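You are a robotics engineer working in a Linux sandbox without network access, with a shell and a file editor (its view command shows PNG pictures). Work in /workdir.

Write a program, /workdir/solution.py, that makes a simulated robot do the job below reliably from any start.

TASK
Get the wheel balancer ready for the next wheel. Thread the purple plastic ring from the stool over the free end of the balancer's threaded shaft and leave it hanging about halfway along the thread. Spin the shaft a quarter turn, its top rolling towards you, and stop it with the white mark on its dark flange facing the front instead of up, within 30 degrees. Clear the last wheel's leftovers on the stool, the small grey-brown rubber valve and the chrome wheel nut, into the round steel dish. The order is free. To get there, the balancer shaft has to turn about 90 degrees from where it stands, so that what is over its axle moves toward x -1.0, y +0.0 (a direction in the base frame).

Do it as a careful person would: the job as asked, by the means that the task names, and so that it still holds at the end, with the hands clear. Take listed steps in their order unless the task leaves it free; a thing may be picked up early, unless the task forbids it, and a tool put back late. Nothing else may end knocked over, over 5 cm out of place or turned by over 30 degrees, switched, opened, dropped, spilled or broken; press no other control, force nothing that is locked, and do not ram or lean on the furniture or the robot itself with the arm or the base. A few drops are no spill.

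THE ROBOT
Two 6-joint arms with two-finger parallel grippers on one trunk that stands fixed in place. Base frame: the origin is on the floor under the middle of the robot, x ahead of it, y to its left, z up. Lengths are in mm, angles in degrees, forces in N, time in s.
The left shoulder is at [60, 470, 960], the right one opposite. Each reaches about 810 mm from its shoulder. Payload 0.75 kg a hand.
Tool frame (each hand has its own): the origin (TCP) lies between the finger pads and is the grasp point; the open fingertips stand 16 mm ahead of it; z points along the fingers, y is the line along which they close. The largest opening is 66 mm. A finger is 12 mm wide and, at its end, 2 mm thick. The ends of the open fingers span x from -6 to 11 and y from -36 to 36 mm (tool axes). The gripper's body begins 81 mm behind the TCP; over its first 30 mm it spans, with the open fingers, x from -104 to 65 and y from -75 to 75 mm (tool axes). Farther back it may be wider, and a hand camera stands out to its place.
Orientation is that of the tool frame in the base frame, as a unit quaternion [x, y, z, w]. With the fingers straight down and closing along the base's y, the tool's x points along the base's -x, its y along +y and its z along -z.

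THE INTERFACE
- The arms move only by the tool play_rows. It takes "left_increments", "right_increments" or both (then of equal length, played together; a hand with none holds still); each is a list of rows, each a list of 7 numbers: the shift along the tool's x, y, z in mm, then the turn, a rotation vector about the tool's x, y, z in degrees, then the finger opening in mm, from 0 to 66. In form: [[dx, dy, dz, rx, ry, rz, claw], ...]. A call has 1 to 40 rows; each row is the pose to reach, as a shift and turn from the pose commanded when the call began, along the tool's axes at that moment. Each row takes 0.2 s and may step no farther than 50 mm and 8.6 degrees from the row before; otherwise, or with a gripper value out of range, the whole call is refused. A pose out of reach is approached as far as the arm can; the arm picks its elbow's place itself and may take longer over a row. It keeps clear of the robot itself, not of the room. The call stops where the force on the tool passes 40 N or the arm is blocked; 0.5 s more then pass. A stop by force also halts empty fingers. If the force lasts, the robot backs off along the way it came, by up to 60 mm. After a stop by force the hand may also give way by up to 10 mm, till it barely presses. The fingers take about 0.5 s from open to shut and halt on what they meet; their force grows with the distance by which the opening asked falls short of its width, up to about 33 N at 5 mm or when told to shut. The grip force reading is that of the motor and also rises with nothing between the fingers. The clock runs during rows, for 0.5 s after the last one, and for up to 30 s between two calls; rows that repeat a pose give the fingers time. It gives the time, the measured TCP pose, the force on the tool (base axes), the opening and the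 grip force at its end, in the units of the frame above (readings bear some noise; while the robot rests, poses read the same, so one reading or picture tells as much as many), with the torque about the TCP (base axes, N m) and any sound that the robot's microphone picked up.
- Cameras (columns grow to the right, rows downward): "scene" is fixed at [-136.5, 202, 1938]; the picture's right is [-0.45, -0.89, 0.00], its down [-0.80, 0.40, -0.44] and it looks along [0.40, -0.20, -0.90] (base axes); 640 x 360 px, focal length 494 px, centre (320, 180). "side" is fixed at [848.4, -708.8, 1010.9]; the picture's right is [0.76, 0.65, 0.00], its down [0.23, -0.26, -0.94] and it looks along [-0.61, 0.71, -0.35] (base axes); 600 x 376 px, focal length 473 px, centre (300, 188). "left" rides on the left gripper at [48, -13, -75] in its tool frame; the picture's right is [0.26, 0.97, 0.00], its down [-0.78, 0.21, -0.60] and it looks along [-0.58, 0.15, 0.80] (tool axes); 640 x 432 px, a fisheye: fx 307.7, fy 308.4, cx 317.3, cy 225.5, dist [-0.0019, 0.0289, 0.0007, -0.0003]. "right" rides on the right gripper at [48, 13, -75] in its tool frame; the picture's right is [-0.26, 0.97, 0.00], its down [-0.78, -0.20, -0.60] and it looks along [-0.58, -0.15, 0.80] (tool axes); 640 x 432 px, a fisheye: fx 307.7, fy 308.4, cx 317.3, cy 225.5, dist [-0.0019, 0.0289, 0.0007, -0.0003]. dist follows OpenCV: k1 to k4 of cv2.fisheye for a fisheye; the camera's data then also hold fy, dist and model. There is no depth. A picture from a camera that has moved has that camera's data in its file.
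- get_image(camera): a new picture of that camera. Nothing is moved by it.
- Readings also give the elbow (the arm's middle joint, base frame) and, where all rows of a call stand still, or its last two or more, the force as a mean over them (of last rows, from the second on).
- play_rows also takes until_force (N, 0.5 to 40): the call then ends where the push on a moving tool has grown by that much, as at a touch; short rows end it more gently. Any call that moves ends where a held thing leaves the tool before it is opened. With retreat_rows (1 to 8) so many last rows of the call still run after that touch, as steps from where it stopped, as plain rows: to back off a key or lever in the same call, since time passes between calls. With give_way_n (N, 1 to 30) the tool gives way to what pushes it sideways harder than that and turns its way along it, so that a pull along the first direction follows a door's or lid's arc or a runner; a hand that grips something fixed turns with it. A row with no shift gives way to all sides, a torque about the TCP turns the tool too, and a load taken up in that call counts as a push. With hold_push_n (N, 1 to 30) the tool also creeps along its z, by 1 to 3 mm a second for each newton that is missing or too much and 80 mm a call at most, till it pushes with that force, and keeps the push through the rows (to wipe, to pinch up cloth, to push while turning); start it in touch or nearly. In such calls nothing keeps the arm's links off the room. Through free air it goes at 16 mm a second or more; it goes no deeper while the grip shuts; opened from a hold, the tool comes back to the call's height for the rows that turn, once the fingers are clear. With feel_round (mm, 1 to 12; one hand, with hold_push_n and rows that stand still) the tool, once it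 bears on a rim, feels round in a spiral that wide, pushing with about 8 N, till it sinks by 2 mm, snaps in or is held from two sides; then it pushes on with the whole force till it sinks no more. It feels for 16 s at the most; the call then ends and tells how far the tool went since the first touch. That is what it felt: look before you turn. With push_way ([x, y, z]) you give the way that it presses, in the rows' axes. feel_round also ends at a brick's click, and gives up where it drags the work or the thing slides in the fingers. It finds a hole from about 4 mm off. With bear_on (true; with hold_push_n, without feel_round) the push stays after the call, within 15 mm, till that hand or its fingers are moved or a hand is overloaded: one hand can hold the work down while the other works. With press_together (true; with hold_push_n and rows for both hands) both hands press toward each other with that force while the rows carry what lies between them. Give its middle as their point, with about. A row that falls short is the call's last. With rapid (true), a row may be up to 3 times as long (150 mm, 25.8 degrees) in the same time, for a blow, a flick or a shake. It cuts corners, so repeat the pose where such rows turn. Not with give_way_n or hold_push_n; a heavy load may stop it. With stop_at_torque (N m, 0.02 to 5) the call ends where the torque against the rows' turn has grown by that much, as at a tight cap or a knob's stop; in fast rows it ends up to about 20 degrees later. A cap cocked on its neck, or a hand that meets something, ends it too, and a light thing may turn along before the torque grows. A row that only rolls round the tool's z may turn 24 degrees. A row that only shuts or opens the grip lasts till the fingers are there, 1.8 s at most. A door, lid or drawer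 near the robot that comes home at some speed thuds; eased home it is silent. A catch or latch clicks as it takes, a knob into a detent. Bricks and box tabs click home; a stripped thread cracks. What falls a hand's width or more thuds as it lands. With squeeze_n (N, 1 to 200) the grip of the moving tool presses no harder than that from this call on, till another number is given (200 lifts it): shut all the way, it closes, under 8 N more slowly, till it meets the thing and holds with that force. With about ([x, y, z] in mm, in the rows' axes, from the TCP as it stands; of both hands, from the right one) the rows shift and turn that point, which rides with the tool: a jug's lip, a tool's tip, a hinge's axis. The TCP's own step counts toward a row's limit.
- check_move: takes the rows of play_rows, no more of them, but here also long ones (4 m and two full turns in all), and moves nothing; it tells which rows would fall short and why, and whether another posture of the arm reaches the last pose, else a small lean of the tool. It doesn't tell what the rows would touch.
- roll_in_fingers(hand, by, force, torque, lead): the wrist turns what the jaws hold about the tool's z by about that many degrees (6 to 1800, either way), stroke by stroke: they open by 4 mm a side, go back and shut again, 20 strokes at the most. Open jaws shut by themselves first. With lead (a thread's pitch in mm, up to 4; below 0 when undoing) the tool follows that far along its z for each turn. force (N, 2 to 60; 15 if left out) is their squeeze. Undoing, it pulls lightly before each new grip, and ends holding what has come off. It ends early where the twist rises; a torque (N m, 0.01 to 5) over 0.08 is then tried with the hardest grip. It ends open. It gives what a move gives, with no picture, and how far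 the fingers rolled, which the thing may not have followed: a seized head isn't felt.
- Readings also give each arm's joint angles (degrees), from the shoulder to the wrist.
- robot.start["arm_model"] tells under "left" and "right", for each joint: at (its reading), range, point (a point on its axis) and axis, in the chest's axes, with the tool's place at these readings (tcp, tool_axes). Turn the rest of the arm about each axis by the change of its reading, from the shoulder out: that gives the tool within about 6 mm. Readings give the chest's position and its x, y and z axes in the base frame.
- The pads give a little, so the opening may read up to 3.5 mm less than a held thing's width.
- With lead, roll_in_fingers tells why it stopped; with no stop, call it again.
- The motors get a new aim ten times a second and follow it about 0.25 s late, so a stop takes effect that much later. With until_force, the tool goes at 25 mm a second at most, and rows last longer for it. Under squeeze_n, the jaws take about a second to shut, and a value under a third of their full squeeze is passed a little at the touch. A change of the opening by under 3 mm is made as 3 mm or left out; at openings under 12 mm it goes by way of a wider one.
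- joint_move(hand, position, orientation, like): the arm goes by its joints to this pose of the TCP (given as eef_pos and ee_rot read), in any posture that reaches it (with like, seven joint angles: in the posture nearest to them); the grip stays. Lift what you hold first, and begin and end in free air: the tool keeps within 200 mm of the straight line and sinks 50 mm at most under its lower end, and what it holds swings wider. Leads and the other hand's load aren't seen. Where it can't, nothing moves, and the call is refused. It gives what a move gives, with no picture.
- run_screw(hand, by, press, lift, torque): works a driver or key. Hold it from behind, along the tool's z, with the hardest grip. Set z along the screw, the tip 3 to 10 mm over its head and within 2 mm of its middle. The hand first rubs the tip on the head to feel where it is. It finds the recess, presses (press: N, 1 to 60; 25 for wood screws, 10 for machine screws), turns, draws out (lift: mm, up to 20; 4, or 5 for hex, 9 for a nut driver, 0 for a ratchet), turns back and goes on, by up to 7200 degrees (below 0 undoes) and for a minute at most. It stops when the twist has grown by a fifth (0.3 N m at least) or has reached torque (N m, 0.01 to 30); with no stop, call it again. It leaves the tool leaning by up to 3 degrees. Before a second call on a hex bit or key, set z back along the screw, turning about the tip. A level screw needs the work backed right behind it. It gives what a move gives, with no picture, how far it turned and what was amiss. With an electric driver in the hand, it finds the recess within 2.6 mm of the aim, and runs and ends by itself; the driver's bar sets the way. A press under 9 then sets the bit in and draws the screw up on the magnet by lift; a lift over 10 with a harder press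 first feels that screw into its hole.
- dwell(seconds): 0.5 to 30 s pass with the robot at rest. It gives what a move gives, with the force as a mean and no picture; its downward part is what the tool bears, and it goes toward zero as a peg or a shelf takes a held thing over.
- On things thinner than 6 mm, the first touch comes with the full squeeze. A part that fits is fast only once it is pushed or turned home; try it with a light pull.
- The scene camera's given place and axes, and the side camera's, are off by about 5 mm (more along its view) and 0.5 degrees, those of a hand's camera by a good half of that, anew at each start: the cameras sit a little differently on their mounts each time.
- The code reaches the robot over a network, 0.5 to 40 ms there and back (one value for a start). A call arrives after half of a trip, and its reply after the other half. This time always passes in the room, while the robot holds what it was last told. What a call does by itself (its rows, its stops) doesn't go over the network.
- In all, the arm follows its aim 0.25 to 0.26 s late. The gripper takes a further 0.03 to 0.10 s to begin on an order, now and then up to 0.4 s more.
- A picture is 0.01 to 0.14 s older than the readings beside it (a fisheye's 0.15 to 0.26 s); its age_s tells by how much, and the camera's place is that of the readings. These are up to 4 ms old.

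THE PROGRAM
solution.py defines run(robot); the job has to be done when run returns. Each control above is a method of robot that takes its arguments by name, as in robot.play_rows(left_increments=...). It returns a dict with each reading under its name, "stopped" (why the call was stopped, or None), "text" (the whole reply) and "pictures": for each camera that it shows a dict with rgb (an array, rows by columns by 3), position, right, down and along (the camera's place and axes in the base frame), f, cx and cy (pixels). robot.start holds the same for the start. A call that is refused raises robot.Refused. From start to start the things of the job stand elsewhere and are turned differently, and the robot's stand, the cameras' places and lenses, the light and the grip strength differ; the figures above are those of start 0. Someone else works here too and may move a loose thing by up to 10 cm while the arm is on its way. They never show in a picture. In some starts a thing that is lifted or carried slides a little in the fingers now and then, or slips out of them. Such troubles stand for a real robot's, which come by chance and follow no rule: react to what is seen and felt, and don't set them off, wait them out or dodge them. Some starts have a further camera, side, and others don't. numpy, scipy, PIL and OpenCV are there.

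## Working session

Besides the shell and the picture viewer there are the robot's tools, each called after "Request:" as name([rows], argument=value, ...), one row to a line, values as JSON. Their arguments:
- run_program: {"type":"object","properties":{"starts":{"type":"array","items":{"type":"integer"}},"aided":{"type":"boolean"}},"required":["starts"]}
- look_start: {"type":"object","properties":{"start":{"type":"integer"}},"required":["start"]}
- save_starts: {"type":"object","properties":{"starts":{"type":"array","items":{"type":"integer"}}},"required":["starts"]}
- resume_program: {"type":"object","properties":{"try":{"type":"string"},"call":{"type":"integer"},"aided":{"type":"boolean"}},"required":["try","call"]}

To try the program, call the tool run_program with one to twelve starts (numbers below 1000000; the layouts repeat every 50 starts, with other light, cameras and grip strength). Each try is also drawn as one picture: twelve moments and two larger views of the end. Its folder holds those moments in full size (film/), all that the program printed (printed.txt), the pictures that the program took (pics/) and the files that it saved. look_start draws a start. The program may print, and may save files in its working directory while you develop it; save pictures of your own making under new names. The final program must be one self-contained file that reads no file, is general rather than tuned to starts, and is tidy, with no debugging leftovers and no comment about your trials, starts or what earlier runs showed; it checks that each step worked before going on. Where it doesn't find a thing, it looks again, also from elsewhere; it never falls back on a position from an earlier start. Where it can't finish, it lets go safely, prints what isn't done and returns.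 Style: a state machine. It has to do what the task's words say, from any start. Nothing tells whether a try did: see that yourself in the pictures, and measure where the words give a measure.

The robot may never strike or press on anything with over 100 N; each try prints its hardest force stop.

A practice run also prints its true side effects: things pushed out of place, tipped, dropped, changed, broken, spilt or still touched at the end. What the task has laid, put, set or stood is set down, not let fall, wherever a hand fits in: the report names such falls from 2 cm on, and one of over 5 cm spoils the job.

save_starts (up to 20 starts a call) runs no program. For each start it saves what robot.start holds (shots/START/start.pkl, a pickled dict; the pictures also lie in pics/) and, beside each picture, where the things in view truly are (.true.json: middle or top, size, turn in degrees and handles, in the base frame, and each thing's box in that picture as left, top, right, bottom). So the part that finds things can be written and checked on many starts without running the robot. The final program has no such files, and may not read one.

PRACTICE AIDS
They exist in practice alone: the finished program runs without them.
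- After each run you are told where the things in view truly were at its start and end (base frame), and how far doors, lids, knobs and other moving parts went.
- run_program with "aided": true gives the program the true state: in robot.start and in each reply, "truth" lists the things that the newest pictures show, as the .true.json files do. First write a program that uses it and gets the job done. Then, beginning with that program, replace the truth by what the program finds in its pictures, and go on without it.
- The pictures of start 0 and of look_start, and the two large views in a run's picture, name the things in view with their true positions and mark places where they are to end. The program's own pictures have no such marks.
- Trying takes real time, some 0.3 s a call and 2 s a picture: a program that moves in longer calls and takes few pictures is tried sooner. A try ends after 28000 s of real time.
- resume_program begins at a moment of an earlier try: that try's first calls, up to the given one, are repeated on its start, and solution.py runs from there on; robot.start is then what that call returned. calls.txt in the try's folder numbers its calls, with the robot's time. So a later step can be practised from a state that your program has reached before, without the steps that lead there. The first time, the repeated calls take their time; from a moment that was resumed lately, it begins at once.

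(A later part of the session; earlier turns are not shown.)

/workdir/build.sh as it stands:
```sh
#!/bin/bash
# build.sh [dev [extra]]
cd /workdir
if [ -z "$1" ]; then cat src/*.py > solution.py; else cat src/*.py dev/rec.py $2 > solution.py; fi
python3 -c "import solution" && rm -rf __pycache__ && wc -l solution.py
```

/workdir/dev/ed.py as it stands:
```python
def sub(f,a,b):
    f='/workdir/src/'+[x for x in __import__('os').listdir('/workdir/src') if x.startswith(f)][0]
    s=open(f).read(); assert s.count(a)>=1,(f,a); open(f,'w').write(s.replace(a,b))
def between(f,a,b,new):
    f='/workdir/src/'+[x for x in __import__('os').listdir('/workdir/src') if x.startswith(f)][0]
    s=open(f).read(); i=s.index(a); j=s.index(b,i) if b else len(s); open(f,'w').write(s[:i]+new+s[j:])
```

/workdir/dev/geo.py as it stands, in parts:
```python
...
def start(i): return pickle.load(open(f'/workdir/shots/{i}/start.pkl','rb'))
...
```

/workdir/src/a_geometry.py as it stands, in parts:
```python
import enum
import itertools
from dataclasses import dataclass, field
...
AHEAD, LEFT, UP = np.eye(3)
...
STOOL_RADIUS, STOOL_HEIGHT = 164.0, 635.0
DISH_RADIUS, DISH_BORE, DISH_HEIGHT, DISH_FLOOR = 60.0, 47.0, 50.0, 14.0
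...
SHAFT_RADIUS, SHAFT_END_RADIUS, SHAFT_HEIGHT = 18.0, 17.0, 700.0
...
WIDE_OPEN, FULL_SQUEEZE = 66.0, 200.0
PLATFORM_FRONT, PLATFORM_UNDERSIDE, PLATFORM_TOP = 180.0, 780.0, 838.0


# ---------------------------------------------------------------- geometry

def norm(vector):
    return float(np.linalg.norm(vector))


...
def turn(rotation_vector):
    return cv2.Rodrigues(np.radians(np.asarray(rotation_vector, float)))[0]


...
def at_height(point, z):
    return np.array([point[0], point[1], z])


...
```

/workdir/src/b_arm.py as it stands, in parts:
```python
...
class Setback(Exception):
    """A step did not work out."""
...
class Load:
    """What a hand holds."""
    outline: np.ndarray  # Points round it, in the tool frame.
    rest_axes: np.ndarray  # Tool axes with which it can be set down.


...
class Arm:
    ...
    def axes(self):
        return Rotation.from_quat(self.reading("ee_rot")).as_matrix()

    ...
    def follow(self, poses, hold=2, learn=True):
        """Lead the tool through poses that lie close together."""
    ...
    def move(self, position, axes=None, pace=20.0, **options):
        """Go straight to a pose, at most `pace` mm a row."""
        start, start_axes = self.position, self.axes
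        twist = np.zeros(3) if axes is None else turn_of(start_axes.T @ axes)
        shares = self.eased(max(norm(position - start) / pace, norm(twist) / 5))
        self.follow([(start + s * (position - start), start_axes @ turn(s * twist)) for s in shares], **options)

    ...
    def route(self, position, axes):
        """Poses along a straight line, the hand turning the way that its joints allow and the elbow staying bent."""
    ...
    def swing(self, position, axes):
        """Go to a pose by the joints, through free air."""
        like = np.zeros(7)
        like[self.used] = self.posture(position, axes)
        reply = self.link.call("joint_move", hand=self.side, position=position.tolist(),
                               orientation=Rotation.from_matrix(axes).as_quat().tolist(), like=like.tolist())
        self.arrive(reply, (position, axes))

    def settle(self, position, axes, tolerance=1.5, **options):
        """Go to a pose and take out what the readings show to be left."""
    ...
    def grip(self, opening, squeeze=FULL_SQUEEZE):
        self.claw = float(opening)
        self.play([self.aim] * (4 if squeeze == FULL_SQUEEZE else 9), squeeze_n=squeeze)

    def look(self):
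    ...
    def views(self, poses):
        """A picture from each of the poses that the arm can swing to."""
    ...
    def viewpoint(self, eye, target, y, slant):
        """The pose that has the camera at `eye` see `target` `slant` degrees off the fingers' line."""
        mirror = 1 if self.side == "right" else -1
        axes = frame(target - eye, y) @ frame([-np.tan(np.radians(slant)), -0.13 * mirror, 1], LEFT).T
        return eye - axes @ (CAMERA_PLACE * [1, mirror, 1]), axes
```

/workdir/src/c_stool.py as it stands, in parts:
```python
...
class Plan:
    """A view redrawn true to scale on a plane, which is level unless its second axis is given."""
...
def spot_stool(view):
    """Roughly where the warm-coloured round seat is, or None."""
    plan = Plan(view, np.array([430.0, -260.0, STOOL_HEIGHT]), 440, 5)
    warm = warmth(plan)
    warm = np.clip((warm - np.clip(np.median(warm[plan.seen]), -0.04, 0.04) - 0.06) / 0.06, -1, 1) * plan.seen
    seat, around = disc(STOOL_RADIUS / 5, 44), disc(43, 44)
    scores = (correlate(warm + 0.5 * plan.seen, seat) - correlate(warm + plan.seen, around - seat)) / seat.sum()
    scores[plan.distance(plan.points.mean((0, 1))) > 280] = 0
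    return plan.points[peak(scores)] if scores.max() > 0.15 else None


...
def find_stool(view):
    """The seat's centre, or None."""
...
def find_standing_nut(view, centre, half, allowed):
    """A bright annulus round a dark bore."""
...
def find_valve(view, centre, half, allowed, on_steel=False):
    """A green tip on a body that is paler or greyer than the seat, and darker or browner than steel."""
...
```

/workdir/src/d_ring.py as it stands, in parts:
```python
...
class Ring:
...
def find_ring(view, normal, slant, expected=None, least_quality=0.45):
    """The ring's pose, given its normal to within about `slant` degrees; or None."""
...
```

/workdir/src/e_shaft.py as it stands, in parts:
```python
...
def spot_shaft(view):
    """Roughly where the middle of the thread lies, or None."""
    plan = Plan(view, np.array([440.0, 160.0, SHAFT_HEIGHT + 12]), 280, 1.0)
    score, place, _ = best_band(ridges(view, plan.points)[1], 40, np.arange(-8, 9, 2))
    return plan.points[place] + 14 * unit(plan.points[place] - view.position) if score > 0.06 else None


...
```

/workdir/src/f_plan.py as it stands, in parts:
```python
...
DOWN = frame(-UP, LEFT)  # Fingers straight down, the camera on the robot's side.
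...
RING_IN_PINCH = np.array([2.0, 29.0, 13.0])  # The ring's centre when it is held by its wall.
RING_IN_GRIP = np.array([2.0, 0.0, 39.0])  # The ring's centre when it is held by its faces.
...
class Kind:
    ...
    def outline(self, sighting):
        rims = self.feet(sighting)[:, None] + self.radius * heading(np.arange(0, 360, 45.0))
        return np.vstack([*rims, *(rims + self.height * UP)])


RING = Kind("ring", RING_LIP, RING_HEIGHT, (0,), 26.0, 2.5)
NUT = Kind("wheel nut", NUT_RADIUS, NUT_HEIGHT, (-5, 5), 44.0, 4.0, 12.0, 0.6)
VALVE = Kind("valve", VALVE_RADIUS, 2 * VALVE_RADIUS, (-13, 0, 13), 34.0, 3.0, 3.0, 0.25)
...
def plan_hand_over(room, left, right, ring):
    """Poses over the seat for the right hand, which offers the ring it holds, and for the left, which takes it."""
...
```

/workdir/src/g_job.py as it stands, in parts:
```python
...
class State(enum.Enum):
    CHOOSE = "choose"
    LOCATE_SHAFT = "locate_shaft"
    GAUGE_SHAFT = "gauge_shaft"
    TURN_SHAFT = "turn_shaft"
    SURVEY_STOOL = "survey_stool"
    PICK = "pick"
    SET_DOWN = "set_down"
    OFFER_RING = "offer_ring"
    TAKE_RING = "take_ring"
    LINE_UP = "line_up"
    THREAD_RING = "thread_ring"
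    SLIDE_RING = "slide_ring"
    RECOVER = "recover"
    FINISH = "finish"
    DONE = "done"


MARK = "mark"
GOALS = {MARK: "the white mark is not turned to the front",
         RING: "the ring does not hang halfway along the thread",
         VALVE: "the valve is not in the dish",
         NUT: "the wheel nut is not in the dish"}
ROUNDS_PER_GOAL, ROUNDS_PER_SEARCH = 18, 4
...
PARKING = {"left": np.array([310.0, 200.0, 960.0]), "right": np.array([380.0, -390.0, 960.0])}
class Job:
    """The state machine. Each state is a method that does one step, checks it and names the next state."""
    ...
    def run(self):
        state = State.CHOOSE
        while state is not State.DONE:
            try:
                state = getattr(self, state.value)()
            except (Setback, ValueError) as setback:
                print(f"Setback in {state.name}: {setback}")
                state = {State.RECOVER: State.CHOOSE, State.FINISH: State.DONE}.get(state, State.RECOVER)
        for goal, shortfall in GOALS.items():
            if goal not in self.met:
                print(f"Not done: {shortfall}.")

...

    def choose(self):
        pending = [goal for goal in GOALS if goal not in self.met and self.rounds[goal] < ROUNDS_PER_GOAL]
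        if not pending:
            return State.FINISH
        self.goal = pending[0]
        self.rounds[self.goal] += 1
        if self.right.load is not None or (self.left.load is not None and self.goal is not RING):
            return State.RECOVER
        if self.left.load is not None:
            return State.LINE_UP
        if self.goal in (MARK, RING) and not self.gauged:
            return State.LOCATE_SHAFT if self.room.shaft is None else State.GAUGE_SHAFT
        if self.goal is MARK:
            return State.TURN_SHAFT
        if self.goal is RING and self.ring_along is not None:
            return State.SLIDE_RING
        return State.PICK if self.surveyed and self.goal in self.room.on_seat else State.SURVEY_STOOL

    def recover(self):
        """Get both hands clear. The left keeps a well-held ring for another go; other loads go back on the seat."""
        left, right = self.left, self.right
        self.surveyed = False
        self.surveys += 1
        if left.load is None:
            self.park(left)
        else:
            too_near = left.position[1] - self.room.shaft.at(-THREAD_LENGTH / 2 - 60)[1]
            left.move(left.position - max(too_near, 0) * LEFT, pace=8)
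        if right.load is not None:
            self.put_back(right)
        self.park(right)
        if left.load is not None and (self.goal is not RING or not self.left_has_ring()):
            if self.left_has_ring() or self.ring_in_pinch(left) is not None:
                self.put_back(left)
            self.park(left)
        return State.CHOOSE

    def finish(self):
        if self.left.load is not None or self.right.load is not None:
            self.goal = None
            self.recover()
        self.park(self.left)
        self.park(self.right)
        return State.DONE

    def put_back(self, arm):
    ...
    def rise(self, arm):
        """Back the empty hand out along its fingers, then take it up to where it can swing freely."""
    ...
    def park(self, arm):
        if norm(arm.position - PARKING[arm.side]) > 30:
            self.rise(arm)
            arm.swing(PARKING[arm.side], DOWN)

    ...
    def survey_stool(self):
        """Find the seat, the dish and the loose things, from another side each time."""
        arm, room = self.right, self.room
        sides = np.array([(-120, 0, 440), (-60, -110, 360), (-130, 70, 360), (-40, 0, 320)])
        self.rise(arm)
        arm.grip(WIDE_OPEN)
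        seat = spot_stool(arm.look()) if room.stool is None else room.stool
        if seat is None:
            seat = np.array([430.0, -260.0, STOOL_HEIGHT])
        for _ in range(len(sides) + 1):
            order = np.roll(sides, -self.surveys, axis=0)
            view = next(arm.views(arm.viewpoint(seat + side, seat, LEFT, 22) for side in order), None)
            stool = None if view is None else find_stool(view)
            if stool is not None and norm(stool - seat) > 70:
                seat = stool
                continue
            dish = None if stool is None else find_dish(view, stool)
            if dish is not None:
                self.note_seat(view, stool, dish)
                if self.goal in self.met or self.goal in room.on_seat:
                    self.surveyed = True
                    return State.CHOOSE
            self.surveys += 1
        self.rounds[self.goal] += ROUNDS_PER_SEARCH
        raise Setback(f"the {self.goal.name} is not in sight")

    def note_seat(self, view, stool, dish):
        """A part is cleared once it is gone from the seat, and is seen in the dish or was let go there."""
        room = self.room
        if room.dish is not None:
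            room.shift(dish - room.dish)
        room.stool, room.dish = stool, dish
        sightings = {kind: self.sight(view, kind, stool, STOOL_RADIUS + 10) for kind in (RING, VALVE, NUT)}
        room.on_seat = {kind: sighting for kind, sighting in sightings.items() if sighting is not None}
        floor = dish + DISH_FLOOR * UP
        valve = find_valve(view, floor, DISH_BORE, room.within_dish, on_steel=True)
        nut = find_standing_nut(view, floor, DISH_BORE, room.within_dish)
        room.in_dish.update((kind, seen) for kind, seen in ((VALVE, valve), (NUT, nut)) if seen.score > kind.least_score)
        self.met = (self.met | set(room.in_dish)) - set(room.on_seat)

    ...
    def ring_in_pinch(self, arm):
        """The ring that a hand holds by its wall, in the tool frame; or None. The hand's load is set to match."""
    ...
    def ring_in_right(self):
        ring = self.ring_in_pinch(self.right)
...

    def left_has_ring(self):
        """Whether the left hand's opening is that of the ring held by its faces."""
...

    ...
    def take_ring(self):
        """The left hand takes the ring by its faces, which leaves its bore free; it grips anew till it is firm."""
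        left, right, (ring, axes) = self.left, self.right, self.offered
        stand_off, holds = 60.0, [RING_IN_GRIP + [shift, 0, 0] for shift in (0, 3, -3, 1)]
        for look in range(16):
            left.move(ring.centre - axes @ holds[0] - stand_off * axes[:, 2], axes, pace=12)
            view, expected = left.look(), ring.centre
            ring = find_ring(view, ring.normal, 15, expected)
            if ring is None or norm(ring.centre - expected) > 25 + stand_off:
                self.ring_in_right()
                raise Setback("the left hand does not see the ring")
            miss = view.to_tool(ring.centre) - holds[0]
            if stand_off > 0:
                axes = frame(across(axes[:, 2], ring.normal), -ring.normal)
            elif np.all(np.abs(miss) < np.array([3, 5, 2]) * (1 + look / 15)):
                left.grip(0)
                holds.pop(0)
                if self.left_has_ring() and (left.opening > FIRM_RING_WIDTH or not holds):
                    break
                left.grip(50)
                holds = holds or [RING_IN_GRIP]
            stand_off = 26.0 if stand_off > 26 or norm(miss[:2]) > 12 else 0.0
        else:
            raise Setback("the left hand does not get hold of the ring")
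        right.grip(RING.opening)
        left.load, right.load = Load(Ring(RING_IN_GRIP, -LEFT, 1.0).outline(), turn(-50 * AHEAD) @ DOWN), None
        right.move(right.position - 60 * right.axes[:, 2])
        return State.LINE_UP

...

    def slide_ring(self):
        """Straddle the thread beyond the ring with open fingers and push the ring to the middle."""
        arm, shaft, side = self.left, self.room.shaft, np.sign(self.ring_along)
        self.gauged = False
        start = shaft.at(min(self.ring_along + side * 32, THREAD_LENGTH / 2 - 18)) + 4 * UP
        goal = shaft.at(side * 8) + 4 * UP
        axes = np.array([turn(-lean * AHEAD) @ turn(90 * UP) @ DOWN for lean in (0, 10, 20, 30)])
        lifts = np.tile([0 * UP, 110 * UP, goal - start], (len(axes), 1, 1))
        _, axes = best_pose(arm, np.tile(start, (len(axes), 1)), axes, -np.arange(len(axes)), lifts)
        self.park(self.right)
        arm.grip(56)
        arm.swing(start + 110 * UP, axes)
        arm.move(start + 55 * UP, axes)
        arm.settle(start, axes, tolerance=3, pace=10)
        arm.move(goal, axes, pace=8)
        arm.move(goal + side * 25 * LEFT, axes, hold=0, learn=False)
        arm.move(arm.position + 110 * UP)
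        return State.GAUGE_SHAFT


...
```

```bash
cd /workdir && cp -r src /tmp/src_027 && python3 - <<'EOF'
import sys; sys.path.insert(0,'dev')
from ed import *
sub('a','import enum\n','''"""Gets the wheel balancer ready: turns its shaft, hangs the ring on it, and clears the valve and nut into the dish.

The left hand works at the shaft and the right hand at the stool; the ring passes from right to left. All places come
from the hand cameras, which look again at each stage of an approach. The state machine is the class Job.
"""
import enum
''')
sub('a','''PLATFORM_FRONT, PLATFORM_UNDERSIDE, PLATFORM_TOP = 180.0, 780.0, 838.0
''','''PLATFORM_FRONT, PLATFORM_UNDERSIDE, PLATFORM_TOP = 180.0, 780.0, 838.0

# The areas in front of the robot that are searched, one to each side.
SEARCH_LEFT, SEARCH_RIGHT, SEARCH_RADIUS = np.array([440.0, 160.0]), np.array([430.0, -260.0]), 280
''')
sub('c','plan = Plan(view, np.array([430.0, -260.0, STOOL_HEIGHT]), 440, 5)','plan = Plan(view, at_height(SEARCH_RIGHT, STOOL_HEIGHT), SEARCH_RADIUS + 160, 5)')
sub('c','plan.points.mean((0, 1))) > 280]','plan.points.mean((0, 1))) > SEARCH_RADIUS]')
sub('e','plan = Plan(view, np.array([440.0, 160.0, SHAFT_HEIGHT + 12]), 280, 1.0)','plan = Plan(view, at_height(SEARCH_LEFT, SHAFT_HEIGHT + 12), SEARCH_RADIUS, 1.0)')
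between('g','        seat = spot_stool(arm.look())','            dish = None if stool is None','''        focus = spot_stool(arm.look()) if room.stool is None else room.stool
        if focus is None:
            focus = at_height(SEARCH_RIGHT, STOOL_HEIGHT)
        for _ in range(len(sides) + 1):
            order = np.roll(sides, -self.surveys, axis=0)
            view = next(arm.views(arm.viewpoint(focus + side, focus, LEFT, 22) for side in order), None)
            stool = None if view is None else find_stool(view)
            if stool is not None and norm(stool - focus) > 70:
                focus = stool
                continue
''')
between('g','        valve = find_valve(view, floor','        self.met = (self.met |','''        glimpses = {VALVE: find_valve(view, floor, DISH_BORE, room.within_dish, on_steel=True),
                    NUT: find_standing_nut(view, floor, DISH_BORE, room.within_dish)}
        room.in_dish.update({kind: glimpse for kind, glimpse in glimpses.items() if glimpse.score > kind.least_score})
''')
sub('g','except (Setback, ValueError) as setback:','except (Setback, ValueError, cv2.error) as setback:')
sub('g','''    SLIDE_RING = "slide_ring"
''','''    SLIDE_RING = "slide_ring"
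    GIVE_BACK = "give_back"
''')
sub('g','''        if left.load is not None and (self.goal is not RING or not self.left_has_ring()):
            if self.left_has_ring() or self.ring_in_pinch(left) is not None:
                self.put_back(left)
            self.park(left)
        return State.CHOOSE

    def finish(self):
        if self.left.load is not None or self.right.load is not None:
            self.goal = None
            self.recover()
        self.park(self.left)
        self.park(self.right)
        return State.DONE
''','''        if left.load is not None and not self.left_has_ring():
            if self.ring_in_pinch(left) is not None:
                self.put_back(left)
            self.park(left)
        return State.CHOOSE

    def finish(self):
        self.park(self.left)
        self.park(self.right)
        return State.DONE
''')
between('g','    def choose(self):','        if self.goal in (MARK, RING) and not self.gauged','''    def choose(self):
        """The next step toward the first goal that is neither met nor given up. The last goal is empty hands."""
        if self.left.load is None and self.right.load is None:
            self.met.add(HANDS)
        else:
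            self.met.discard(HANDS)
        pending = [goal for goal in GOALS if goal not in self.met and self.rounds[goal] < ROUNDS_PER_GOAL]
        if not pending:
            return State.FINISH
        self.goal = pending[0]
        self.rounds[self.goal] += 1
        if self.right.load is not None or (self.left.load is not None and not self.left_has_ring()):
            return State.RECOVER
        if self.left.load is not None:
            return State.LINE_UP if self.goal is RING else State.GIVE_BACK
''')
sub('g','''MARK = "mark"
''','''MARK, HANDS = "mark", "hands"
''')
sub('g','''         NUT: "the wheel nut is not in the dish"}''','''         NUT: "the wheel nut is not in the dish",
         HANDS: "a hand still holds something"}''')
sub('g','''    def slide_ring(self):''','''    def give_back(self):
        """The right hand takes the ring by its wall again, so as to lay it on the seat."""
        left, right = self.left, self.right
        (position, axes), offering = plan_hand_over(self.room, left, right, Ring(RING_IN_PINCH, -UP, 1.0))
        self.park(right)
        left.move(at_height(left.position, max(left.position[2], offering[0][2])))
        left.follow(left.route(*offering))
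        right.grip(RING.opening)
        right.swing(position - 80 * axes[:, 2], axes)
        for stand_off in (50.0, 24.0, 24.0, -3.0):
            ring = find_ring(right.look(), -axes[:, 2], 15, position + axes @ RING_IN_PINCH)
            if ring is None:
                raise Setback("the right hand does not see the ring")
            position = ring.centre - axes @ RING_IN_PINCH
            right.settle(position - stand_off * axes[:, 2], axes, tolerance=2.5, pace=8)
        right.grip(0)
        self.ring_in_right()
        left.grip(50)
        left.load = None
        left.move(left.position - 60 * left.axes[:, 2])
        self.ring_in_right()
        return State.RECOVER

    def slide_ring(self):''')
EOF
grep -n "def recover" -A24 src/g_job.py
```

```text
88:    def recover(self):
89-        """Get both hands clear. The left keeps a well-held ring for another go; other loads go back on the seat."""
90-        left, right = self.left, self.right
91-        self.surveyed = False
92-        self.surveys += 1
93-        if left.load is None:
94-            self.park(left)
95-        else:
96-            too_near = left.position[1] - self.room.shaft.at(-THREAD_LENGTH / 2 - 60)[1]
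97-            left.move(left.position - max(too_near, 0) * LEFT, pace=8)
98-        if right.load is not None:
99-            self.put_back(right)
100-        self.park(right)
101-        if left.load is not None and not self.left_has_ring():
102-            if self.ring_in_pinch(left) is not None:
103-                self.put_back(left)
104-            self.park(left)
105-        return State.CHOOSE
106-
107-    def finish(self):
108-        self.park(self.left)
109-        self.park(self.right)
110-        return State.DONE
111-
112-    def put_back(self, arm):
```

```bash
cd /workdir && grep -h "r grip 0 " 027_start*/log.txt runs/027*/log.txt 2>/dev/null | head -20; ls -d 027* runs/027* 2>/dev/null | head -3
```

```text
46   r grip 0 -> 0.0 32.5 F [-8. -5.  9.]
99   r grip 0 -> 11.5 33.1 F [-8. -5.  7.]
121   r grip 0 -> 20.0 33.1 F [-7. -3.  8.]
45   r grip 0 -> 2.5 22.1 F [-3. -5.  9.]
100   r grip 0 -> 12.8 21.8 F [-7. -4.  9.]
123   r grip 0 -> 20.7 21.2 F [6. 1. 5.]
45   r grip 0 -> 0.0 32.7 F [-9. -4.  9.]
98   r grip 0 -> 12.5 33.0 F [-4. -2.  6.]
120   r grip 0 -> 19.7 32.8 F [-9. -4.  8.]
43   r grip 0 -> 3.2 33.1 F [-8. -9.  6.]
97   r grip 0 -> 12.2 33.1 F [-5. -2.  7.]
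121   r grip 0 -> 20.5 32.6 F [-3. -3.  6.]
44   r grip 0 -> 0.0 30.1 F [-5. -6.  8.]
99   r grip 0 -> 11.8 30.9 F [-7. -7.  7.]
123   r grip 0 -> 17.9 30.7 F [-3. -1.  4.]
43   r grip 0 -> 0.0 22.9 F [-5. -2.  8.]
98   r grip 0 -> 12.2 23.1 F [-3.  0.  6.]
120   r grip 0 -> 18.2 22.9 F [-11.  -2.   7.]
50   r grip 0 -> 0.0 31.3 F [-8. -8. 12.]
105   r grip 0 -> 12.0 32.6 F [-4. -0.  8.]
runs/027_start132
runs/027_start133
runs/027_start134
```

```bash
cd /workdir && python3 - <<'EOF'
import sys; sys.path.insert(0,'dev')
from ed import *
sub('g','''        self.park(self.left)
        self.park(self.right)
        return State.DONE
''','''        for arm in (self.left, self.right):
            if arm.load is None:
                self.park(arm)
        return State.DONE
''')
sub('g','''        right.grip(0)
        self.ring_in_right()
        left.grip(50)
''','''        right.grip(0)
        if norm(self.ring_in_right().centre - RING_IN_PINCH) > 10:
            right.load = None
            raise Setback("the right hand does not get hold of the ring")
        left.grip(50)
''')
sub('g','''Load(Ring(RING_IN_GRIP, -LEFT, 1.0).outline(), turn(-50 * AHEAD) @ DOWN), None''','''Load(Ring(RING_IN_GRIP, -LEFT, 1.0).outline()), None''')
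sub('b','''    rest_axes: np.ndarray  # Tool axes with which it can be set down.''','''    rest_axes: np.ndarray = None  # Tool axes with which it can be set down, if there are any.''')
EOF
cat > dev/x_give.py <<'EOF'
def PREPARE(job):
    job.rounds[VALVE]=job.rounds[NUT]=job.rounds[MARK]=99
    done=[]; k=int(job.link.robot.start['left_eef_pos'][0]*10)%2
    thread,line=job.thread_ring,job.line_up
    def thread_ring():
        job.rounds[RING]=99; print('give up at the end'); raise Setback('give up')
    def line_up():
        if k==0:
            job.rounds[RING]=99; print('give up at the hand-over'); raise Setback('give up')
        return line()
    job.thread_ring,job.line_up=thread_ring,line_up
EOF
./build.sh dev dev/x_give.py
```

```text
1757 solution.py
```

Request:
run_program(starts=[8,14,0,3,11,26], aided=true)

```text
start 8: the program ran to its end; ended at 149 s after 97 calls; force stops 0; side effects: none; picture: runs/028_start8/film.png
truly, at the start (base frame, mm): purple hub ring middle [330.0, -247.0, 640.0], turned 86.0 degrees; balancer shaft thread top [420.0, 90.0, 718.0], turned 0.0 degrees; balancer shaft middle [420.0, 234.0, 700.0], turned to 0.0 degrees (shut 0.0, open 360.0); perished snap-in valve middle [288.0, -356.0, 644.0], turned -171.0 degrees; top dish top [465.0, -291.0, 649.0], turned -173.0 degrees; chrome wheel nut middle [490.0, -387.0, 650.0], turned -136.0 degrees; steel parts dish middle [465.0, -291.0, 660.0], turned -173.0 degrees; workshop stool middle [400.0, -300.0, 318.0], turned -90.0 degrees; balancer hood middle [716.0, 201.0, 844.0], turned to 72.0 degrees (shut 0.0, open 72.0)
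truly, at the end (base frame, mm): purple hub ring middle [399.0, -179.0, 640.0], turned 33.0 degrees; balancer shaft thread top [420.0, 90.0, 718.0], turned 0.0 degrees; balancer shaft middle [420.0, 234.0, 700.0], turned to 0.0 degrees (shut 0.0, open 360.0); perished snap-in valve middle [288.0, -356.0, 644.0], turned -171.0 degrees; top dish top [465.0, -291.0, 649.0], turned -173.0 degrees; chrome wheel nut middle [490.0, -387.0, 650.0], turned -136.0 degrees; steel parts dish middle [465.0, -291.0, 660.0], turned -173.0 degrees; balancer hood middle [716.0, 201.0, 844.0], turned to 72.0 degrees (shut 0.0, open 72.0); workshop stool middle [400.0, -300.0, 318.0], turned -90.0 degrees
truly, parts that move: balancer shaft turns from 0 (shut) to 360 (open) degrees: 0 at the start, 0 to 0 on the way, 0 at the end; balancer hood turns from 0 (shut) to 72 (open) degrees: 72 at the start, 72 to 72 on the way, 72 at the end; distance gauge arm slides from 0 (shut) to 190 (open) mm: -0 at the start, -0 to -0 on the way, -0 at the end
give up at the end
Setback in THREAD_RING: give up
Not done: the white mark is not turned to the front.
Not done: the ring does not hang halfway along the thread.
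Not done: the valve is not in the dish.
Not done: the wheel nut is not in the dish.

start 14: the program ran to its end; ended at 140 s after 101 calls; force stops 0; side effects: none; picture: runs/028_start14/film.png
truly, at the start (base frame, mm): purple hub ring middle [283.0, -281.0, 640.0], turned 64.0 degrees; balancer shaft thread top [420.0, 140.0, 718.0], turned 0.0 degrees; balancer shaft middle [420.0, 284.0, 700.0], turned to 0.0 degrees (shut 0.0, open 360.0); perished snap-in valve middle [373.0, -371.0, 644.0], turned 25.0 degrees; top dish top [463.0, -183.0, 649.0], turned 94.0 degrees; chrome wheel nut middle [353.0, -284.0, 650.0], turned 69.0 degrees; steel parts dish middle [463.0, -183.0, 660.0], turned 94.0 degrees; balancer hood middle [716.0, 251.0, 844.0], turned to 72.0 degrees (shut 0.0, open 72.0); workshop stool middle [400.0, -250.0, 318.0], turned -90.0 degrees
truly, at the end (base frame, mm): purple hub ring middle [347.0, -146.0, 640.0], turned -1.0 degrees; balancer shaft thread top [420.0, 140.0, 718.0], turned 0.0 degrees; balancer shaft middle [420.0, 284.0, 700.0], turned to 0.0 degrees (shut 0.0, open 360.0); perished snap-in valve middle [373.0, -371.0, 644.0], turned 25.0 degrees; top dish top [463.0, -183.0, 649.0], turned 94.0 degrees; chrome wheel nut middle [353.0, -284.0, 650.0], turned 69.0 degrees; steel parts dish middle [463.0, -183.0, 660.0], turned 94.0 degrees; balancer hood middle [716.0, 251.0, 844.0], turned to 72.0 degrees (shut 0.0, open 72.0); distance gauge arm middle [457.0, 592.0, 802.0], slid to -0.0 (shut 0.0, open 190.0); workshop stool middle [400.0, -250.0, 318.0], turned -90.0 degrees
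truly, parts that move: balancer shaft turns from 0 (shut) to 360 (open) degrees: 0 at the start, 0 to 0 on the way, 0 at the end; balancer hood turns from 0 (shut) to 72 (open) degrees: 72 at the start, 72 to 72 on the way, 72 at the end; distance gauge arm slides from 0 (shut) to 190 (open) mm: -0 at the start, -0 to -0 on the way, -0 at the end
give up at the end
Setback in THREAD_RING: give up
Setback in RECOVER: joint_move was refused: it found no way there; nothing moved
Setback in GIVE_BACK: joint_move was refused: it found no way there; nothing moved
Setback in RECOVER: joint_move was refused: it found no way there; nothing moved
Setback in GIVE_BACK: joint_move was refused: it found no way there; nothing moved
Setback in RECOVER: joint_move was refused: it found no way there; nothing moved
Setback in GIVE_BACK: joint_move was refused: it found no way there; nothing moved
Setback in RECOVER: joint_move was refused: it found no way there; nothing moved
Not done: the white mark is not turned to the front.
Not done: the ring does not hang halfway along the thread.
Not done: the valve is not in the dish.
Not done: the wheel nut is not in the dish.

start 0: the program ran to its end; ended at 111 s after 76 calls; force stops 0; side effects: none; picture: runs/028_start0/film.png
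truly, at the start (base frame, mm): purple hub ring middle [322.0, -241.0, 640.0], turned 135.0 degrees; balancer shaft thread top [420.0, 90.0, 718.0], turned 0.0 degrees; balancer shaft middle [420.0, 234.0, 700.0], turned to 0.0 degrees (shut 0.0, open 360.0); perished snap-in valve middle [495.0, -376.0, 644.0], turned -169.0 degrees; top dish top [472.0, -252.0, 649.0], turned -7.0 degrees; chrome wheel nut middle [447.0, -377.0, 650.0], turned -44.0 degrees; steel parts dish middle [472.0, -252.0, 660.0], turned -7.0 degrees; balancer hood middle [716.0, 201.0, 844.0], turned to 72.0 degrees (shut 0.0, open 72.0)
truly, at the end (base frame, mm): purple hub ring middle [339.0, -204.0, 640.0], turned 122.0 degrees; balancer shaft thread top [420.0, 90.0, 718.0], turned 0.0 degrees; balancer shaft middle [420.0, 234.0, 700.0], turned to 0.0 degrees (shut 0.0, open 360.0); perished snap-in valve middle [495.0, -376.0, 644.0], turned -169.0 degrees; top dish top [472.0, -252.0, 649.0], turned -7.0 degrees; chrome wheel nut middle [447.0, -377.0, 650.0], turned -44.0 degrees; steel parts dish middle [472.0, -252.0, 660.0], turned -7.0 degrees; distance gauge arm middle [457.0, 542.0, 802.0], slid to -0.0 (shut 0.0, open 190.0); clip-on wheel weight middle [555.0, 537.0, 939.0], turned -87.0 degrees; balancer hood middle [716.0, 201.0, 844.0], turned to 72.0 degrees (shut 0.0, open 72.0); workshop stool middle [400.0, -300.0, 318.0], turned -90.0 degrees; clip-on wheel weight middle [579.0, 538.0, 939.0], turned -87.0 degrees; clip-on wheel weight middle [602.0, 537.0, 939.0], turned -88.0 degrees
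truly, parts that move: balancer shaft turns from 0 (shut) to 360 (open) degrees: 0 at the start, 0 to 0 on the way, 0 at the end; balancer hood turns from 0 (shut) to 72 (open) degrees: 72 at the start, 72 to 72 on the way, 72 at the end; distance gauge arm slides from 0 (shut) to 190 (open) mm: -0 at the start, -0 to -0 on the way, -0 at the end
give up at the hand-over
Setback in LINE_UP: give up
Not done: the white mark is not turned to the front.
Not done: the ring does not hang halfway along the thread.
Not done: the valve is not in the dish.
Not done: the wheel nut is not in the dish.

start 3: the program ran to its end; ended at 110 s after 76 calls; force stops 0; side effects: none; picture: runs/028_start3/film.png
truly, at the start (base frame, mm): purple hub ring middle [330.0, -212.0, 640.0], turned -144.0 degrees; balancer shaft thread top [470.0, 190.0, 718.0], turned 0.0 degrees; balancer shaft middle [470.0, 334.0, 700.0], turned to 0.0 degrees (shut 0.0, open 360.0); perished snap-in valve middle [430.0, -294.0, 644.0], turned -177.0 degrees; top dish top [473.0, -167.0, 649.0], turned 72.0 degrees; chrome wheel nut middle [369.0, -309.0, 650.0], turned -119.0 degrees; steel parts dish middle [473.0, -167.0, 660.0], turned 72.0 degrees; balancer hood middle [766.0, 301.0, 844.0], turned to 72.0 degrees (shut 0.0, open 72.0); workshop stool middle [450.0, -200.0, 318.0], turned -90.0 degrees
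truly, at the end (base frame, mm): purple hub ring middle [344.0, -134.0, 640.0], turned -180.0 degrees; balancer shaft thread top [470.0, 190.0, 718.0], turned 0.0 degrees; balancer shaft middle [470.0, 334.0, 700.0], turned to 0.0 degrees (shut 0.0, open 360.0); perished snap-in valve middle [430.0, -294.0, 644.0], turned -177.0 degrees; top dish top [473.0, -167.0, 649.0], turned 72.0 degrees; chrome wheel nut middle [369.0, -309.0, 650.0], turned -119.0 degrees; steel parts dish middle [473.0, -167.0, 660.0], turned 72.0 degrees
truly, parts that move: balancer shaft turns from 0 (shut) to 360 (open) degrees: 0 at the start, 0 to 0 on the way, 0 at the end; balancer hood turns from 0 (shut) to 72 (open) degrees: 72 at the start, 72 to 72 on the way, 72 at the end; distance gauge arm slides from 0 (shut) to 190 (open) mm: -0 at the start, -0 to -0 on the way, -0 at the end
give up at the hand-over
Setback in LINE_UP: give up
Not done: the white mark is not turned to the front.
Not done: the ring does not hang halfway along the thread.
Not done: the valve is not in the dish.
Not done: the wheel nut is not in the dish.

start 11: the program ran to its end; ended at 103 s after 72 calls; force stops 0; side effects: none; picture: runs/028_start11/film.png
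truly, at the start (base frame, mm): purple hub ring middle [348.0, -201.0, 640.0], turned -92.0 degrees; balancer shaft thread top [470.0, 140.0, 718.0], turned 0.0 degrees; balancer shaft middle [470.0, 284.0, 700.0], turned to 0.0 degrees (shut 0.0, open 360.0); perished snap-in valve middle [523.0, -340.0, 644.0], turned -9.0 degrees; top dish top [454.0, -217.0, 649.0], turned -179.0 degrees; chrome wheel nut middle [364.0, -364.0, 650.0], turned -48.0 degrees; steel parts dish middle [454.0, -217.0, 660.0], turned -179.0 degrees; workshop stool middle [450.0, -250.0, 318.0], turned -90.0 degrees
truly, at the end (base frame, mm): purple hub ring middle [342.0, -236.0, 640.0], turned -123.0 degrees; balancer shaft thread top [470.0, 140.0, 718.0], turned 0.0 degrees; balancer shaft middle [470.0, 284.0, 700.0], turned to 0.0 degrees (shut 0.0, open 360.0); perished snap-in valve middle [523.0, -340.0, 644.0], turned -9.0 degrees; top dish top [454.0, -217.0, 649.0], turned -179.0 degrees; chrome wheel nut middle [364.0, -364.0, 650.0], turned -48.0 degrees; steel parts dish middle [454.0, -217.0, 660.0], turned -179.0 degrees; workshop stool middle [450.0, -250.0, 318.0], turned -90.0 degrees
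truly, parts that move: balancer shaft turns from 0 (shut) to 360 (open) degrees: 0 at the start, 0 to 0 on the way, 0 at the end; balancer hood turns from 0 (shut) to 72 (open) degrees: 72 at the start, 72 to 72 on the way, 72 at the end; distance gauge arm slides from 0 (shut) to 190 (open) mm: -0 at the start, -0 to -0 on the way, -0 at the end
give up at the hand-over
Setback in LINE_UP: give up
Not done: the white mark is not turned to the front.
Not done: the ring does not hang halfway along the thread.
Not done: the valve is not in the dish.
Not done: the wheel nut is not in the dish.

start 26: the program ran to its end; ended at 137 s after 88 calls; force stops 0; side effects: none; picture: runs/028_start26/film.png
truly, at the start (base frame, mm): purple hub ring middle [317.0, -178.0, 640.0], turned -1.0 degrees; balancer shaft thread top [420.0, 190.0, 718.0], turned 0.0 degrees; balancer shaft middle [420.0, 334.0, 700.0], turned to 0.0 degrees (shut 0.0, open 360.0); perished snap-in valve middle [350.0, -270.0, 644.0], turned 0.0 degrees; top dish top [447.0, -276.0, 649.0], turned 166.0 degrees; chrome wheel nut middle [301.0, -302.0, 650.0], turned 121.0 degrees; steel parts dish middle [447.0, -276.0, 660.0], turned 166.0 degrees; balancer hood middle [716.0, 301.0, 844.0], turned to 72.0 degrees (shut 0.0, open 72.0)
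truly, at the end (base frame, mm): purple hub ring middle [400.0, -118.0, 640.0], turned -60.0 degrees; balancer shaft thread top [420.0, 190.0, 718.0], turned 0.0 degrees; balancer shaft middle [420.0, 334.0, 700.0], turned to 0.0 degrees (shut 0.0, open 360.0); perished snap-in valve middle [350.0, -270.0, 644.0], turned 0.0 degrees; top dish top [447.0, -276.0, 649.0], turned 166.0 degrees; chrome wheel nut middle [301.0, -302.0, 650.0], turned 121.0 degrees; steel parts dish middle [447.0, -276.0, 660.0], turned 166.0 degrees; balancer hood middle [716.0, 301.0, 844.0], turned to 72.0 degrees (shut 0.0, open 72.0)
truly, parts that move: balancer shaft turns from 0 (shut) to 360 (open) degrees: 0 at the start, 0 to 0 on the way, 0 at the end; balancer hood turns from 0 (shut) to 72 (open) degrees: 72 at the start, 72 to 72 on the way, 72 at the end; distance gauge arm slides from 0 (shut) to 190 (open) mm: -0 at the start, -0 to -0 on the way, -0 at the end
give up at the end
Setback in THREAD_RING: give up
Not done: the white mark is not turned to the front.
Not done: the ring does not hang halfway along the thread.
Not done: the valve is not in the dish.
Not done: the wheel nut is not in the dish.
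```

```bash
cd /workdir && cut -c1-210 runs/028_start14/log.txt | tail -62 | head -44; sed -n 50,85p runs/028_start14/calls.txt | cut -c1-220
```

```text
46   r at [ 399.6 -218.8  789.4] err [-2.4 -0.5 -2.9] F [ 13.   6. -11.] w 25.8 j [ 17.  33. 114.  67.  50. -37.]
      plan_threading [[-0.8  0.   0.6] [ 0.   1.   0. ] [-0.6  0.  -0.8]]  0.0s
47   l at [398.3 -24.3 817.2] err [ -2.2   3.2 -11.9] F [ 12. -24.  -7.] w 7.8 j [ 66.  51.  62. -38.  58.  83.]
48   r grip 66.0 -> 66.0 0.1 F [-0.  0. -1.]
51 LOOK right line_up ring  {'ring': ([427.0, -13.0, 782.0], 92)}
      find_shaft_end [413.5   8.4 692.5]  0.7s
      find_ring Ring(centre=([421.2, -12.6, 774.7]), normal=([ 0., -1., -0.]), quality=(0.7505790007000683)) tool [-78.8 -16.9  81.4] n [ 29.8  -8.2 -47.9] 0.4s
      plan_threading [[-0.8  0.   0.6] [ 0.   1.   0. ] [-0.6  0.  -0.8]]  0.0s
52   l at [389.2 -39.8 799.2] err [ 0.7 -3.   2.3] F [-6. 12.  5.] w 7.8 j [ 67.  54.  60. -39.  57.  87.]
53 LOOK right line_up ring  {'ring': ([419.0, -29.0, 765.0], 91)}
      find_ring Ring(centre=([412.9, -28.9, 757.8]), normal=([ 0., -1.,  0.]), quality=(0.7951678522268051)) tool [-55.8 -10.1  75. ] n [ 28.4  -7.2 -48.9] 0.4s
54   l at [388.8 -27.6 735.3] err [ 0.4  1.2 -0.7] F [ 0. -1.  5.] w 7.8 j [ 67.  60.  63. -42.  51.  92.]
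55 LOOK right line_up ring  {'ring': ([419.0, -16.0, 702.0], 91)}
      find_ring Ring(centre=([413.3, -18.6, 694.6]), normal=([ 0., -1., -0.]), quality=(0.7208530996822439)) tool [ -6.4  -8.3 115.8] n [ 30.6  -7.8 -47.5] 0.4s
56   l at [386.8 -12.9 730.7] err [-0.6  1.5 -4.5] F [  9. -22. -11.] w 7.8 j [ 66.  58.  68. -44.  49.  94.]
57 LOOK right line_up ring  {'ring': ([417.0, -1.0, 697.0], 92)}
      find_ring Ring(centre=([411.2,  -3.2, 689.5]), normal=([ 0.1, -1. , -0. ]), quality=(0.7765891640906648)) tool [ -9.7  -4.6 131.5] n [ 30.2  -8.6 -47.5] 0.4s
58   l at [386.8 -12.6 733.5] err [-0.6  2.3 -2.1] F [  9. -22. -10.] w 7.8 j [ 66.  57.  68. -44.  49.  95.]
59 LOOK right line_up ring  {'ring': ([417.0, -1.0, 700.0], 92)}
      find_ring Ring(centre=([412.2,  -2.9, 692.1]), normal=([ 0., -1., -0.]), quality=(0.8174622779901735)) tool [-12.1  -5.6 130.4] n [ 30.1  -6.9 -47.9] 0.4s
60   l at [387.2 -46.4 733.1] err [ 0.4  1.1 -0.4] F [-9. 26.  7.] w 7.8 j [ 68.  64.  54. -40.  56.  90.]
61   r at [ 390.6 -142.   757.9] err [-0.9 -0.2 -2.2] F [ 10.   8. -12.] w 66.0 j [  27.   42.  117.  110.   50. -159.]
62   r at [ 389.4 -143.1  804.4] err [-1.2 -1.1 -0.6] F [ 11.   6. -12.] w 66.0 j [  27.   34.  120.  104.   49. -151.]
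      plan_hand_over ((([ 403.4, -179.6,  760.6]), ([[-1. ,  0. ,  0. ],       [ 0. ,  0.8,  0.6],       [ 0. ,  0.6, -0.8]])), (([ 403.4, -119.1,  794.4]), ([[-1. ,  0. ,  0. ],       [ 0. ,  0.6, -0.8],      
65   l at [386.9 -46.9 733.4] err [-0.3  0.6  0.3] F [-11.  26.   8.] w 7.8 j [ 68.  64.  53. -40.  56.  90.]
      plan_hand_over ((([ 403.4, -179.6,  760.6]), ([[-1. ,  0. ,  0. ],       [ 0. ,  0.8,  0.6],       [ 0. ,  0.6, -0.8]])), (([ 403.4, -119.1,  794.4]), ([[-1. ,  0. ,  0. ],       [ 0. ,  0.6, -0.8],      
68   l at [386.8 -47.3 733.4] err [-0.1  0.2  0. ] F [-9. 24.  7.] w 7.8 j [ 68.  64.  53. -40.  56.  89.]
      plan_hand_over ((([ 403.4, -179.6,  760.6]), ([[-1. ,  0. ,  0. ],       [ 0. ,  0.8,  0.6],       [ 0. ,  0.6, -0.8]])), (([ 403.4, -119.1,  794.4]), ([[-1. ,  0. ,  0. ],       [ 0. ,  0.6, -0.8],      
71   l at [386.4 -47.6 733.2] err [-0.4 -0.1 -0.2] F [-9. 25.  6.] w 7.8 j [ 68.  64.  53. -40.  56.  90.]
      plan_hand_over ((([ 403.4, -179.6,  760.6]), ([[-1. ,  0. ,  0. ],       [ 0. ,  0.8,  0.6],       [ 0. ,  0.6, -0.8]])), (([ 403.4, -119.1,  794.4]), ([[-1. ,  0. ,  0. ],       [ 0. ,  0.6, -0.8],      
74   l at [385.9 -46.9 791.3] err [-0.4  0.8 -3.1] F [ 11. -26.  -9.] w 7.8 j [ 68.  57.  55. -38.  60.  86.]
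76   l at [ 405.  -118.4  793.7] err [ 1.6  0.7 -0.7] F [ 16. -21. -10.] w 7.8 j [52. 60. 57. 57. 34. 11.]
77   r grip 26.0 -> 25.8 0.0 F [-2. -1. -8.]
79 LOOK right give_back hands 50.0 {}
      find_ring Ring(centre=([ 404.8, -146.5,  761.5]), normal=([ 0. , -0.7,  0.8]), quality=(0.8317645137028168)) tool [ -1.5  27.1 101.1] n [ -0.9  -1.1 -57. ] 0.3s
80   r at [ 406.7 -209.2  790. ] err [-0.1 -0.  -1.1] F [-9. -6.  7.] w 25.8 j [ 21.  30. 115.  67.  40. -34.]
81 LOOK right give_back hands 24.0 {}
      find_ring Ring(centre=([ 402.3, -148.3,  763.6]), normal=([ 0. , -0.7,  0.8]), quality=(0.8322251013574323)) tool [ 4.2 30.2 59.1] n [  0.1  -1.4 -57. ] 0.4s
82   r at [ 403.6 -195.3  773.1] err [-0.7 -1.  -0.2] F [-8. -5.  7.] w 25.8 j [ 23.  33. 115.  71.  39. -37.]
83 LOOK right give_back hands 24.0 {}
      find_ring Ring(centre=([ 401.6, -147.7,  763.3]), normal=([ 0. , -0.7,  0.8]), quality=(0.8485100331085332)) tool [ 1.9 30.4 37.9] n [ -0.2  -1.  -57. ] 0.4s
84   r at [ 403.  -194.6  771.9] err [-0.6 -0.9 -1.1] F [-11.  -7.   7.] w 25.8 j [ 23.  33. 115.  71.  38. -37.]
85 LOOK right give_back hands -3.0 {}
      find_ring Ring(centre=([ 401.3, -147.9,  763.5]), normal=([ 0. , -0.6,  0.8]), quality=(0.8365829422204041)) tool [ 1.5 30.7 36.2] n [ -0.2  -0.7 -57. ] 0.4s
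50 74.3 s dwell
51 74.3 s get_image
52 77.4 s play_rows
53 77.4 s get_image
54 80.3 s play_rows
55 80.3 s get_image
56 82.0 s play_rows
57 82.0 s get_image
58 83.6 s play_rows
59 83.6 s get_image
60 86.3 s play_rows
61 87.2 s play_rows
62 89.0 s play_rows
63 90.2 s play_rows
64 91.4 s play_rows
65 92.6 s play_rows
66 95.5 s joint_move
67 97.6 s play_rows
68 102.1 s play_rows
69 102.9 s play_rows
70 104.4 s play_rows
71 106.3 s joint_move
72 106.3 s get_image
73 109.0 s play_rows
74 109.0 s get_image
75 111.3 s play_rows
76 111.3 s get_image
77 112.8 s play_rows
78 112.9 s get_image
79 115.4 s play_rows
80 116.9 s play_rows
81 116.9 s get_image
82 118.9 s play_rows
83 120.8 s play_rows
84 120.9 s get_image
85 122.3 s play_rows
```

```bash
cd /workdir && python3 - <<'EOF'
import sys; sys.path.insert(0,'dev')
from ed import *
between('g','    def park(self, arm):','    # ------------------------------------------------------------ the shaft','''    def park(self, arm):
        """Take the empty hand well away from the work; it first draws back if it has no room to swing."""
        place = PARKING[arm.side]
        if norm(arm.position - place) < 30:
            return
        self.rise(arm)
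        try:
            arm.swing(place, DOWN)
        except OutOfReach:
            arm.move((arm.position + place) / 2)
            arm.swing(place, DOWN)

''')
EOF
./build.sh dev dev/x_give.py; grep -l "refused" runs/02[0-7]*/printed.txt | head
```

```text
1764 solution.py
```

Request:
run_program(starts=[14,64], aided=true)

```text
start 14: the program ran to its end; ended at 142 s after 94 calls; force stops 0; side effects: none; picture: runs/029_start14/film.png
truly, at the start (base frame, mm): purple hub ring middle [283.0, -281.0, 640.0], turned 64.0 degrees; balancer shaft thread top [420.0, 140.0, 718.0], turned 0.0 degrees; balancer shaft middle [420.0, 284.0, 700.0], turned to 0.0 degrees (shut 0.0, open 360.0); perished snap-in valve middle [373.0, -371.0, 644.0], turned 25.0 degrees; top dish top [463.0, -183.0, 649.0], turned 94.0 degrees; chrome wheel nut middle [353.0, -284.0, 650.0], turned 69.0 degrees; steel parts dish middle [463.0, -183.0, 660.0], turned 94.0 degrees; balancer hood middle [716.0, 251.0, 844.0], turned to 72.0 degrees (shut 0.0, open 72.0); workshop stool middle [400.0, -250.0, 318.0], turned -90.0 degrees
truly, at the end (base frame, mm): purple hub ring middle [347.0, -145.0, 640.0], turned 0.0 degrees; balancer shaft thread top [420.0, 140.0, 718.0], turned 0.0 degrees; balancer shaft middle [420.0, 284.0, 700.0], turned to 0.0 degrees (shut 0.0, open 360.0); perished snap-in valve middle [373.0, -371.0, 644.0], turned 25.0 degrees; top dish top [463.0, -183.0, 649.0], turned 93.0 degrees; chrome wheel nut middle [353.0, -284.0, 650.0], turned 68.0 degrees; steel parts dish middle [463.0, -183.0, 660.0], turned 93.0 degrees; balancer hood middle [716.0, 251.0, 844.0], turned to 72.0 degrees (shut 0.0, open 72.0); distance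 gauge arm middle [457.0, 592.0, 802.0], slid to -0.0 (shut 0.0, open 190.0); workshop stool middle [400.0, -250.0, 318.0], turned -90.0 degrees
truly, parts that move: balancer shaft turns from 0 (shut) to 360 (open) degrees: 0 at the start, 0 to 0 on the way, 0 at the end; balancer hood turns from 0 (shut) to 72 (open) degrees: 72 at the start, 72 to 72 on the way, 72 at the end; distance gauge arm slides from 0 (shut) to 190 (open) mm: -0 at the start, -0 to -0 on the way, -0 at the end
give up at the end
Setback in THREAD_RING: give up
Not done: the white mark is not turned to the front.
Not done: the ring does not hang halfway along the thread.
Not done: the valve is not in the dish.
Not done: the wheel nut is not in the dish.

start 64: the program ran to its end; ended at 139 s after 91 calls; force stops 0; side effects: none; picture: runs/029_start64/film.png
truly, at the start (base frame, mm): purple hub ring middle [283.0, -281.0, 640.0], turned 64.0 degrees; balancer shaft thread top [420.0, 140.0, 718.0], turned 0.0 degrees; balancer shaft middle [420.0, 284.0, 700.0], turned to 0.0 degrees (shut 0.0, open 360.0); perished snap-in valve middle [373.0, -371.0, 644.0], turned 25.0 degrees; top dish top [463.0, -183.0, 649.0], turned 94.0 degrees; chrome wheel nut middle [353.0, -284.0, 650.0], turned 69.0 degrees; steel parts dish middle [463.0, -183.0, 660.0], turned 94.0 degrees; balancer hood middle [716.0, 251.0, 844.0], turned to 72.0 degrees (shut 0.0, open 72.0); workshop stool middle [400.0, -250.0, 318.0], turned -90.0 degrees
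truly, at the end (base frame, mm): purple hub ring middle [344.0, -148.0, 640.0], turned 0.0 degrees; balancer shaft thread top [420.0, 140.0, 718.0], turned 0.0 degrees; balancer shaft middle [420.0, 284.0, 700.0], turned to 0.0 degrees (shut 0.0, open 360.0); perished snap-in valve middle [373.0, -371.0, 644.0], turned 25.0 degrees; top dish top [463.0, -183.0, 649.0], turned 93.0 degrees; chrome wheel nut middle [353.0, -284.0, 650.0], turned 68.0 degrees; steel parts dish middle [463.0, -183.0, 660.0], turned 93.0 degrees; balancer hood middle [716.0, 251.0, 844.0], turned to 72.0 degrees (shut 0.0, open 72.0); workshop stool middle [400.0, -250.0, 318.0], turned -90.0 degrees
truly, parts that move: balancer shaft turns from 0 (shut) to 360 (open) degrees: 0 at the start, 0 to 0 on the way, 0 at the end; balancer hood turns from 0 (shut) to 72 (open) degrees: 72 at the start, 72 to 72 on the way, 72 at the end; distance gauge arm slides from 0 (shut) to 190 (open) mm: -0 at the start, -0 to -0 on the way, -0 at the end
give up at the end
Setback in THREAD_RING: give up
Not done: the white mark is not turned to the front.
Not done: the ring does not hang halfway along the thread.
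Not done: the valve is not in the dish.
Not done: the wheel nut is not in the dish.
```

```bash
cd /workdir && ./build.sh && python3 - <<'EOF'
import ast,re,collections
src=open('solution.py').read(); t=ast.parse(src)
print('long',[i+1 for i,l in enumerate(src.split('\n')) if len(l)>120])
words=collections.Counter(re.findall(r'[A-Za-z_]\w*',src))
defs=set()
for n in ast.walk(t):
    if isinstance(n,(ast.FunctionDef,ast.ClassDef)): defs.add(n.name)
    if isinstance(n,ast.Name) and isinstance(n.ctx,ast.Store): defs.add(n.id)
    if isinstance(n,ast.Attribute) and isinstance(n.ctx,ast.Store): defs.add(n.attr)
    if isinstance(n,ast.alias): defs.add((n.asname or n.name).split('.')[0])
print('once',[d for d in defs if words[d]<2])
for f in ast.walk(t):
    if isinstance(f,ast.FunctionDef):
        st={n.id for n in ast.walk(f) if isinstance(n,ast.Name) and isinstance(n.ctx,ast.Store)}|{a.arg for a in f.args.args}
        ld={n.id for n in ast.walk(f) if isinstance(n,ast.Name) and isinstance(n.ctx,ast.Load)}
        u=st-ld-{'_','self'}
        if u: print(f.name,u)
print(re.findall(r'open\(|pickle|truth|TODO|debug|trial|start \d',src))
EOF
grep -n "print(" solution.py; tail -5 solution.py; md5sum solution.py
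```

```text
1688 solution.py
long []
once ['VALVE_LENGTH']
[]
1210:                print(f"Setback in {state.name}: {setback}")
1214:                print(f"Not done: {shortfall}.")
        return State.GAUGE_SHAFT


def run(robot):
    Job(robot).run()
e3b05a8704c6ec63011b3665553b4ea9  solution.py
```

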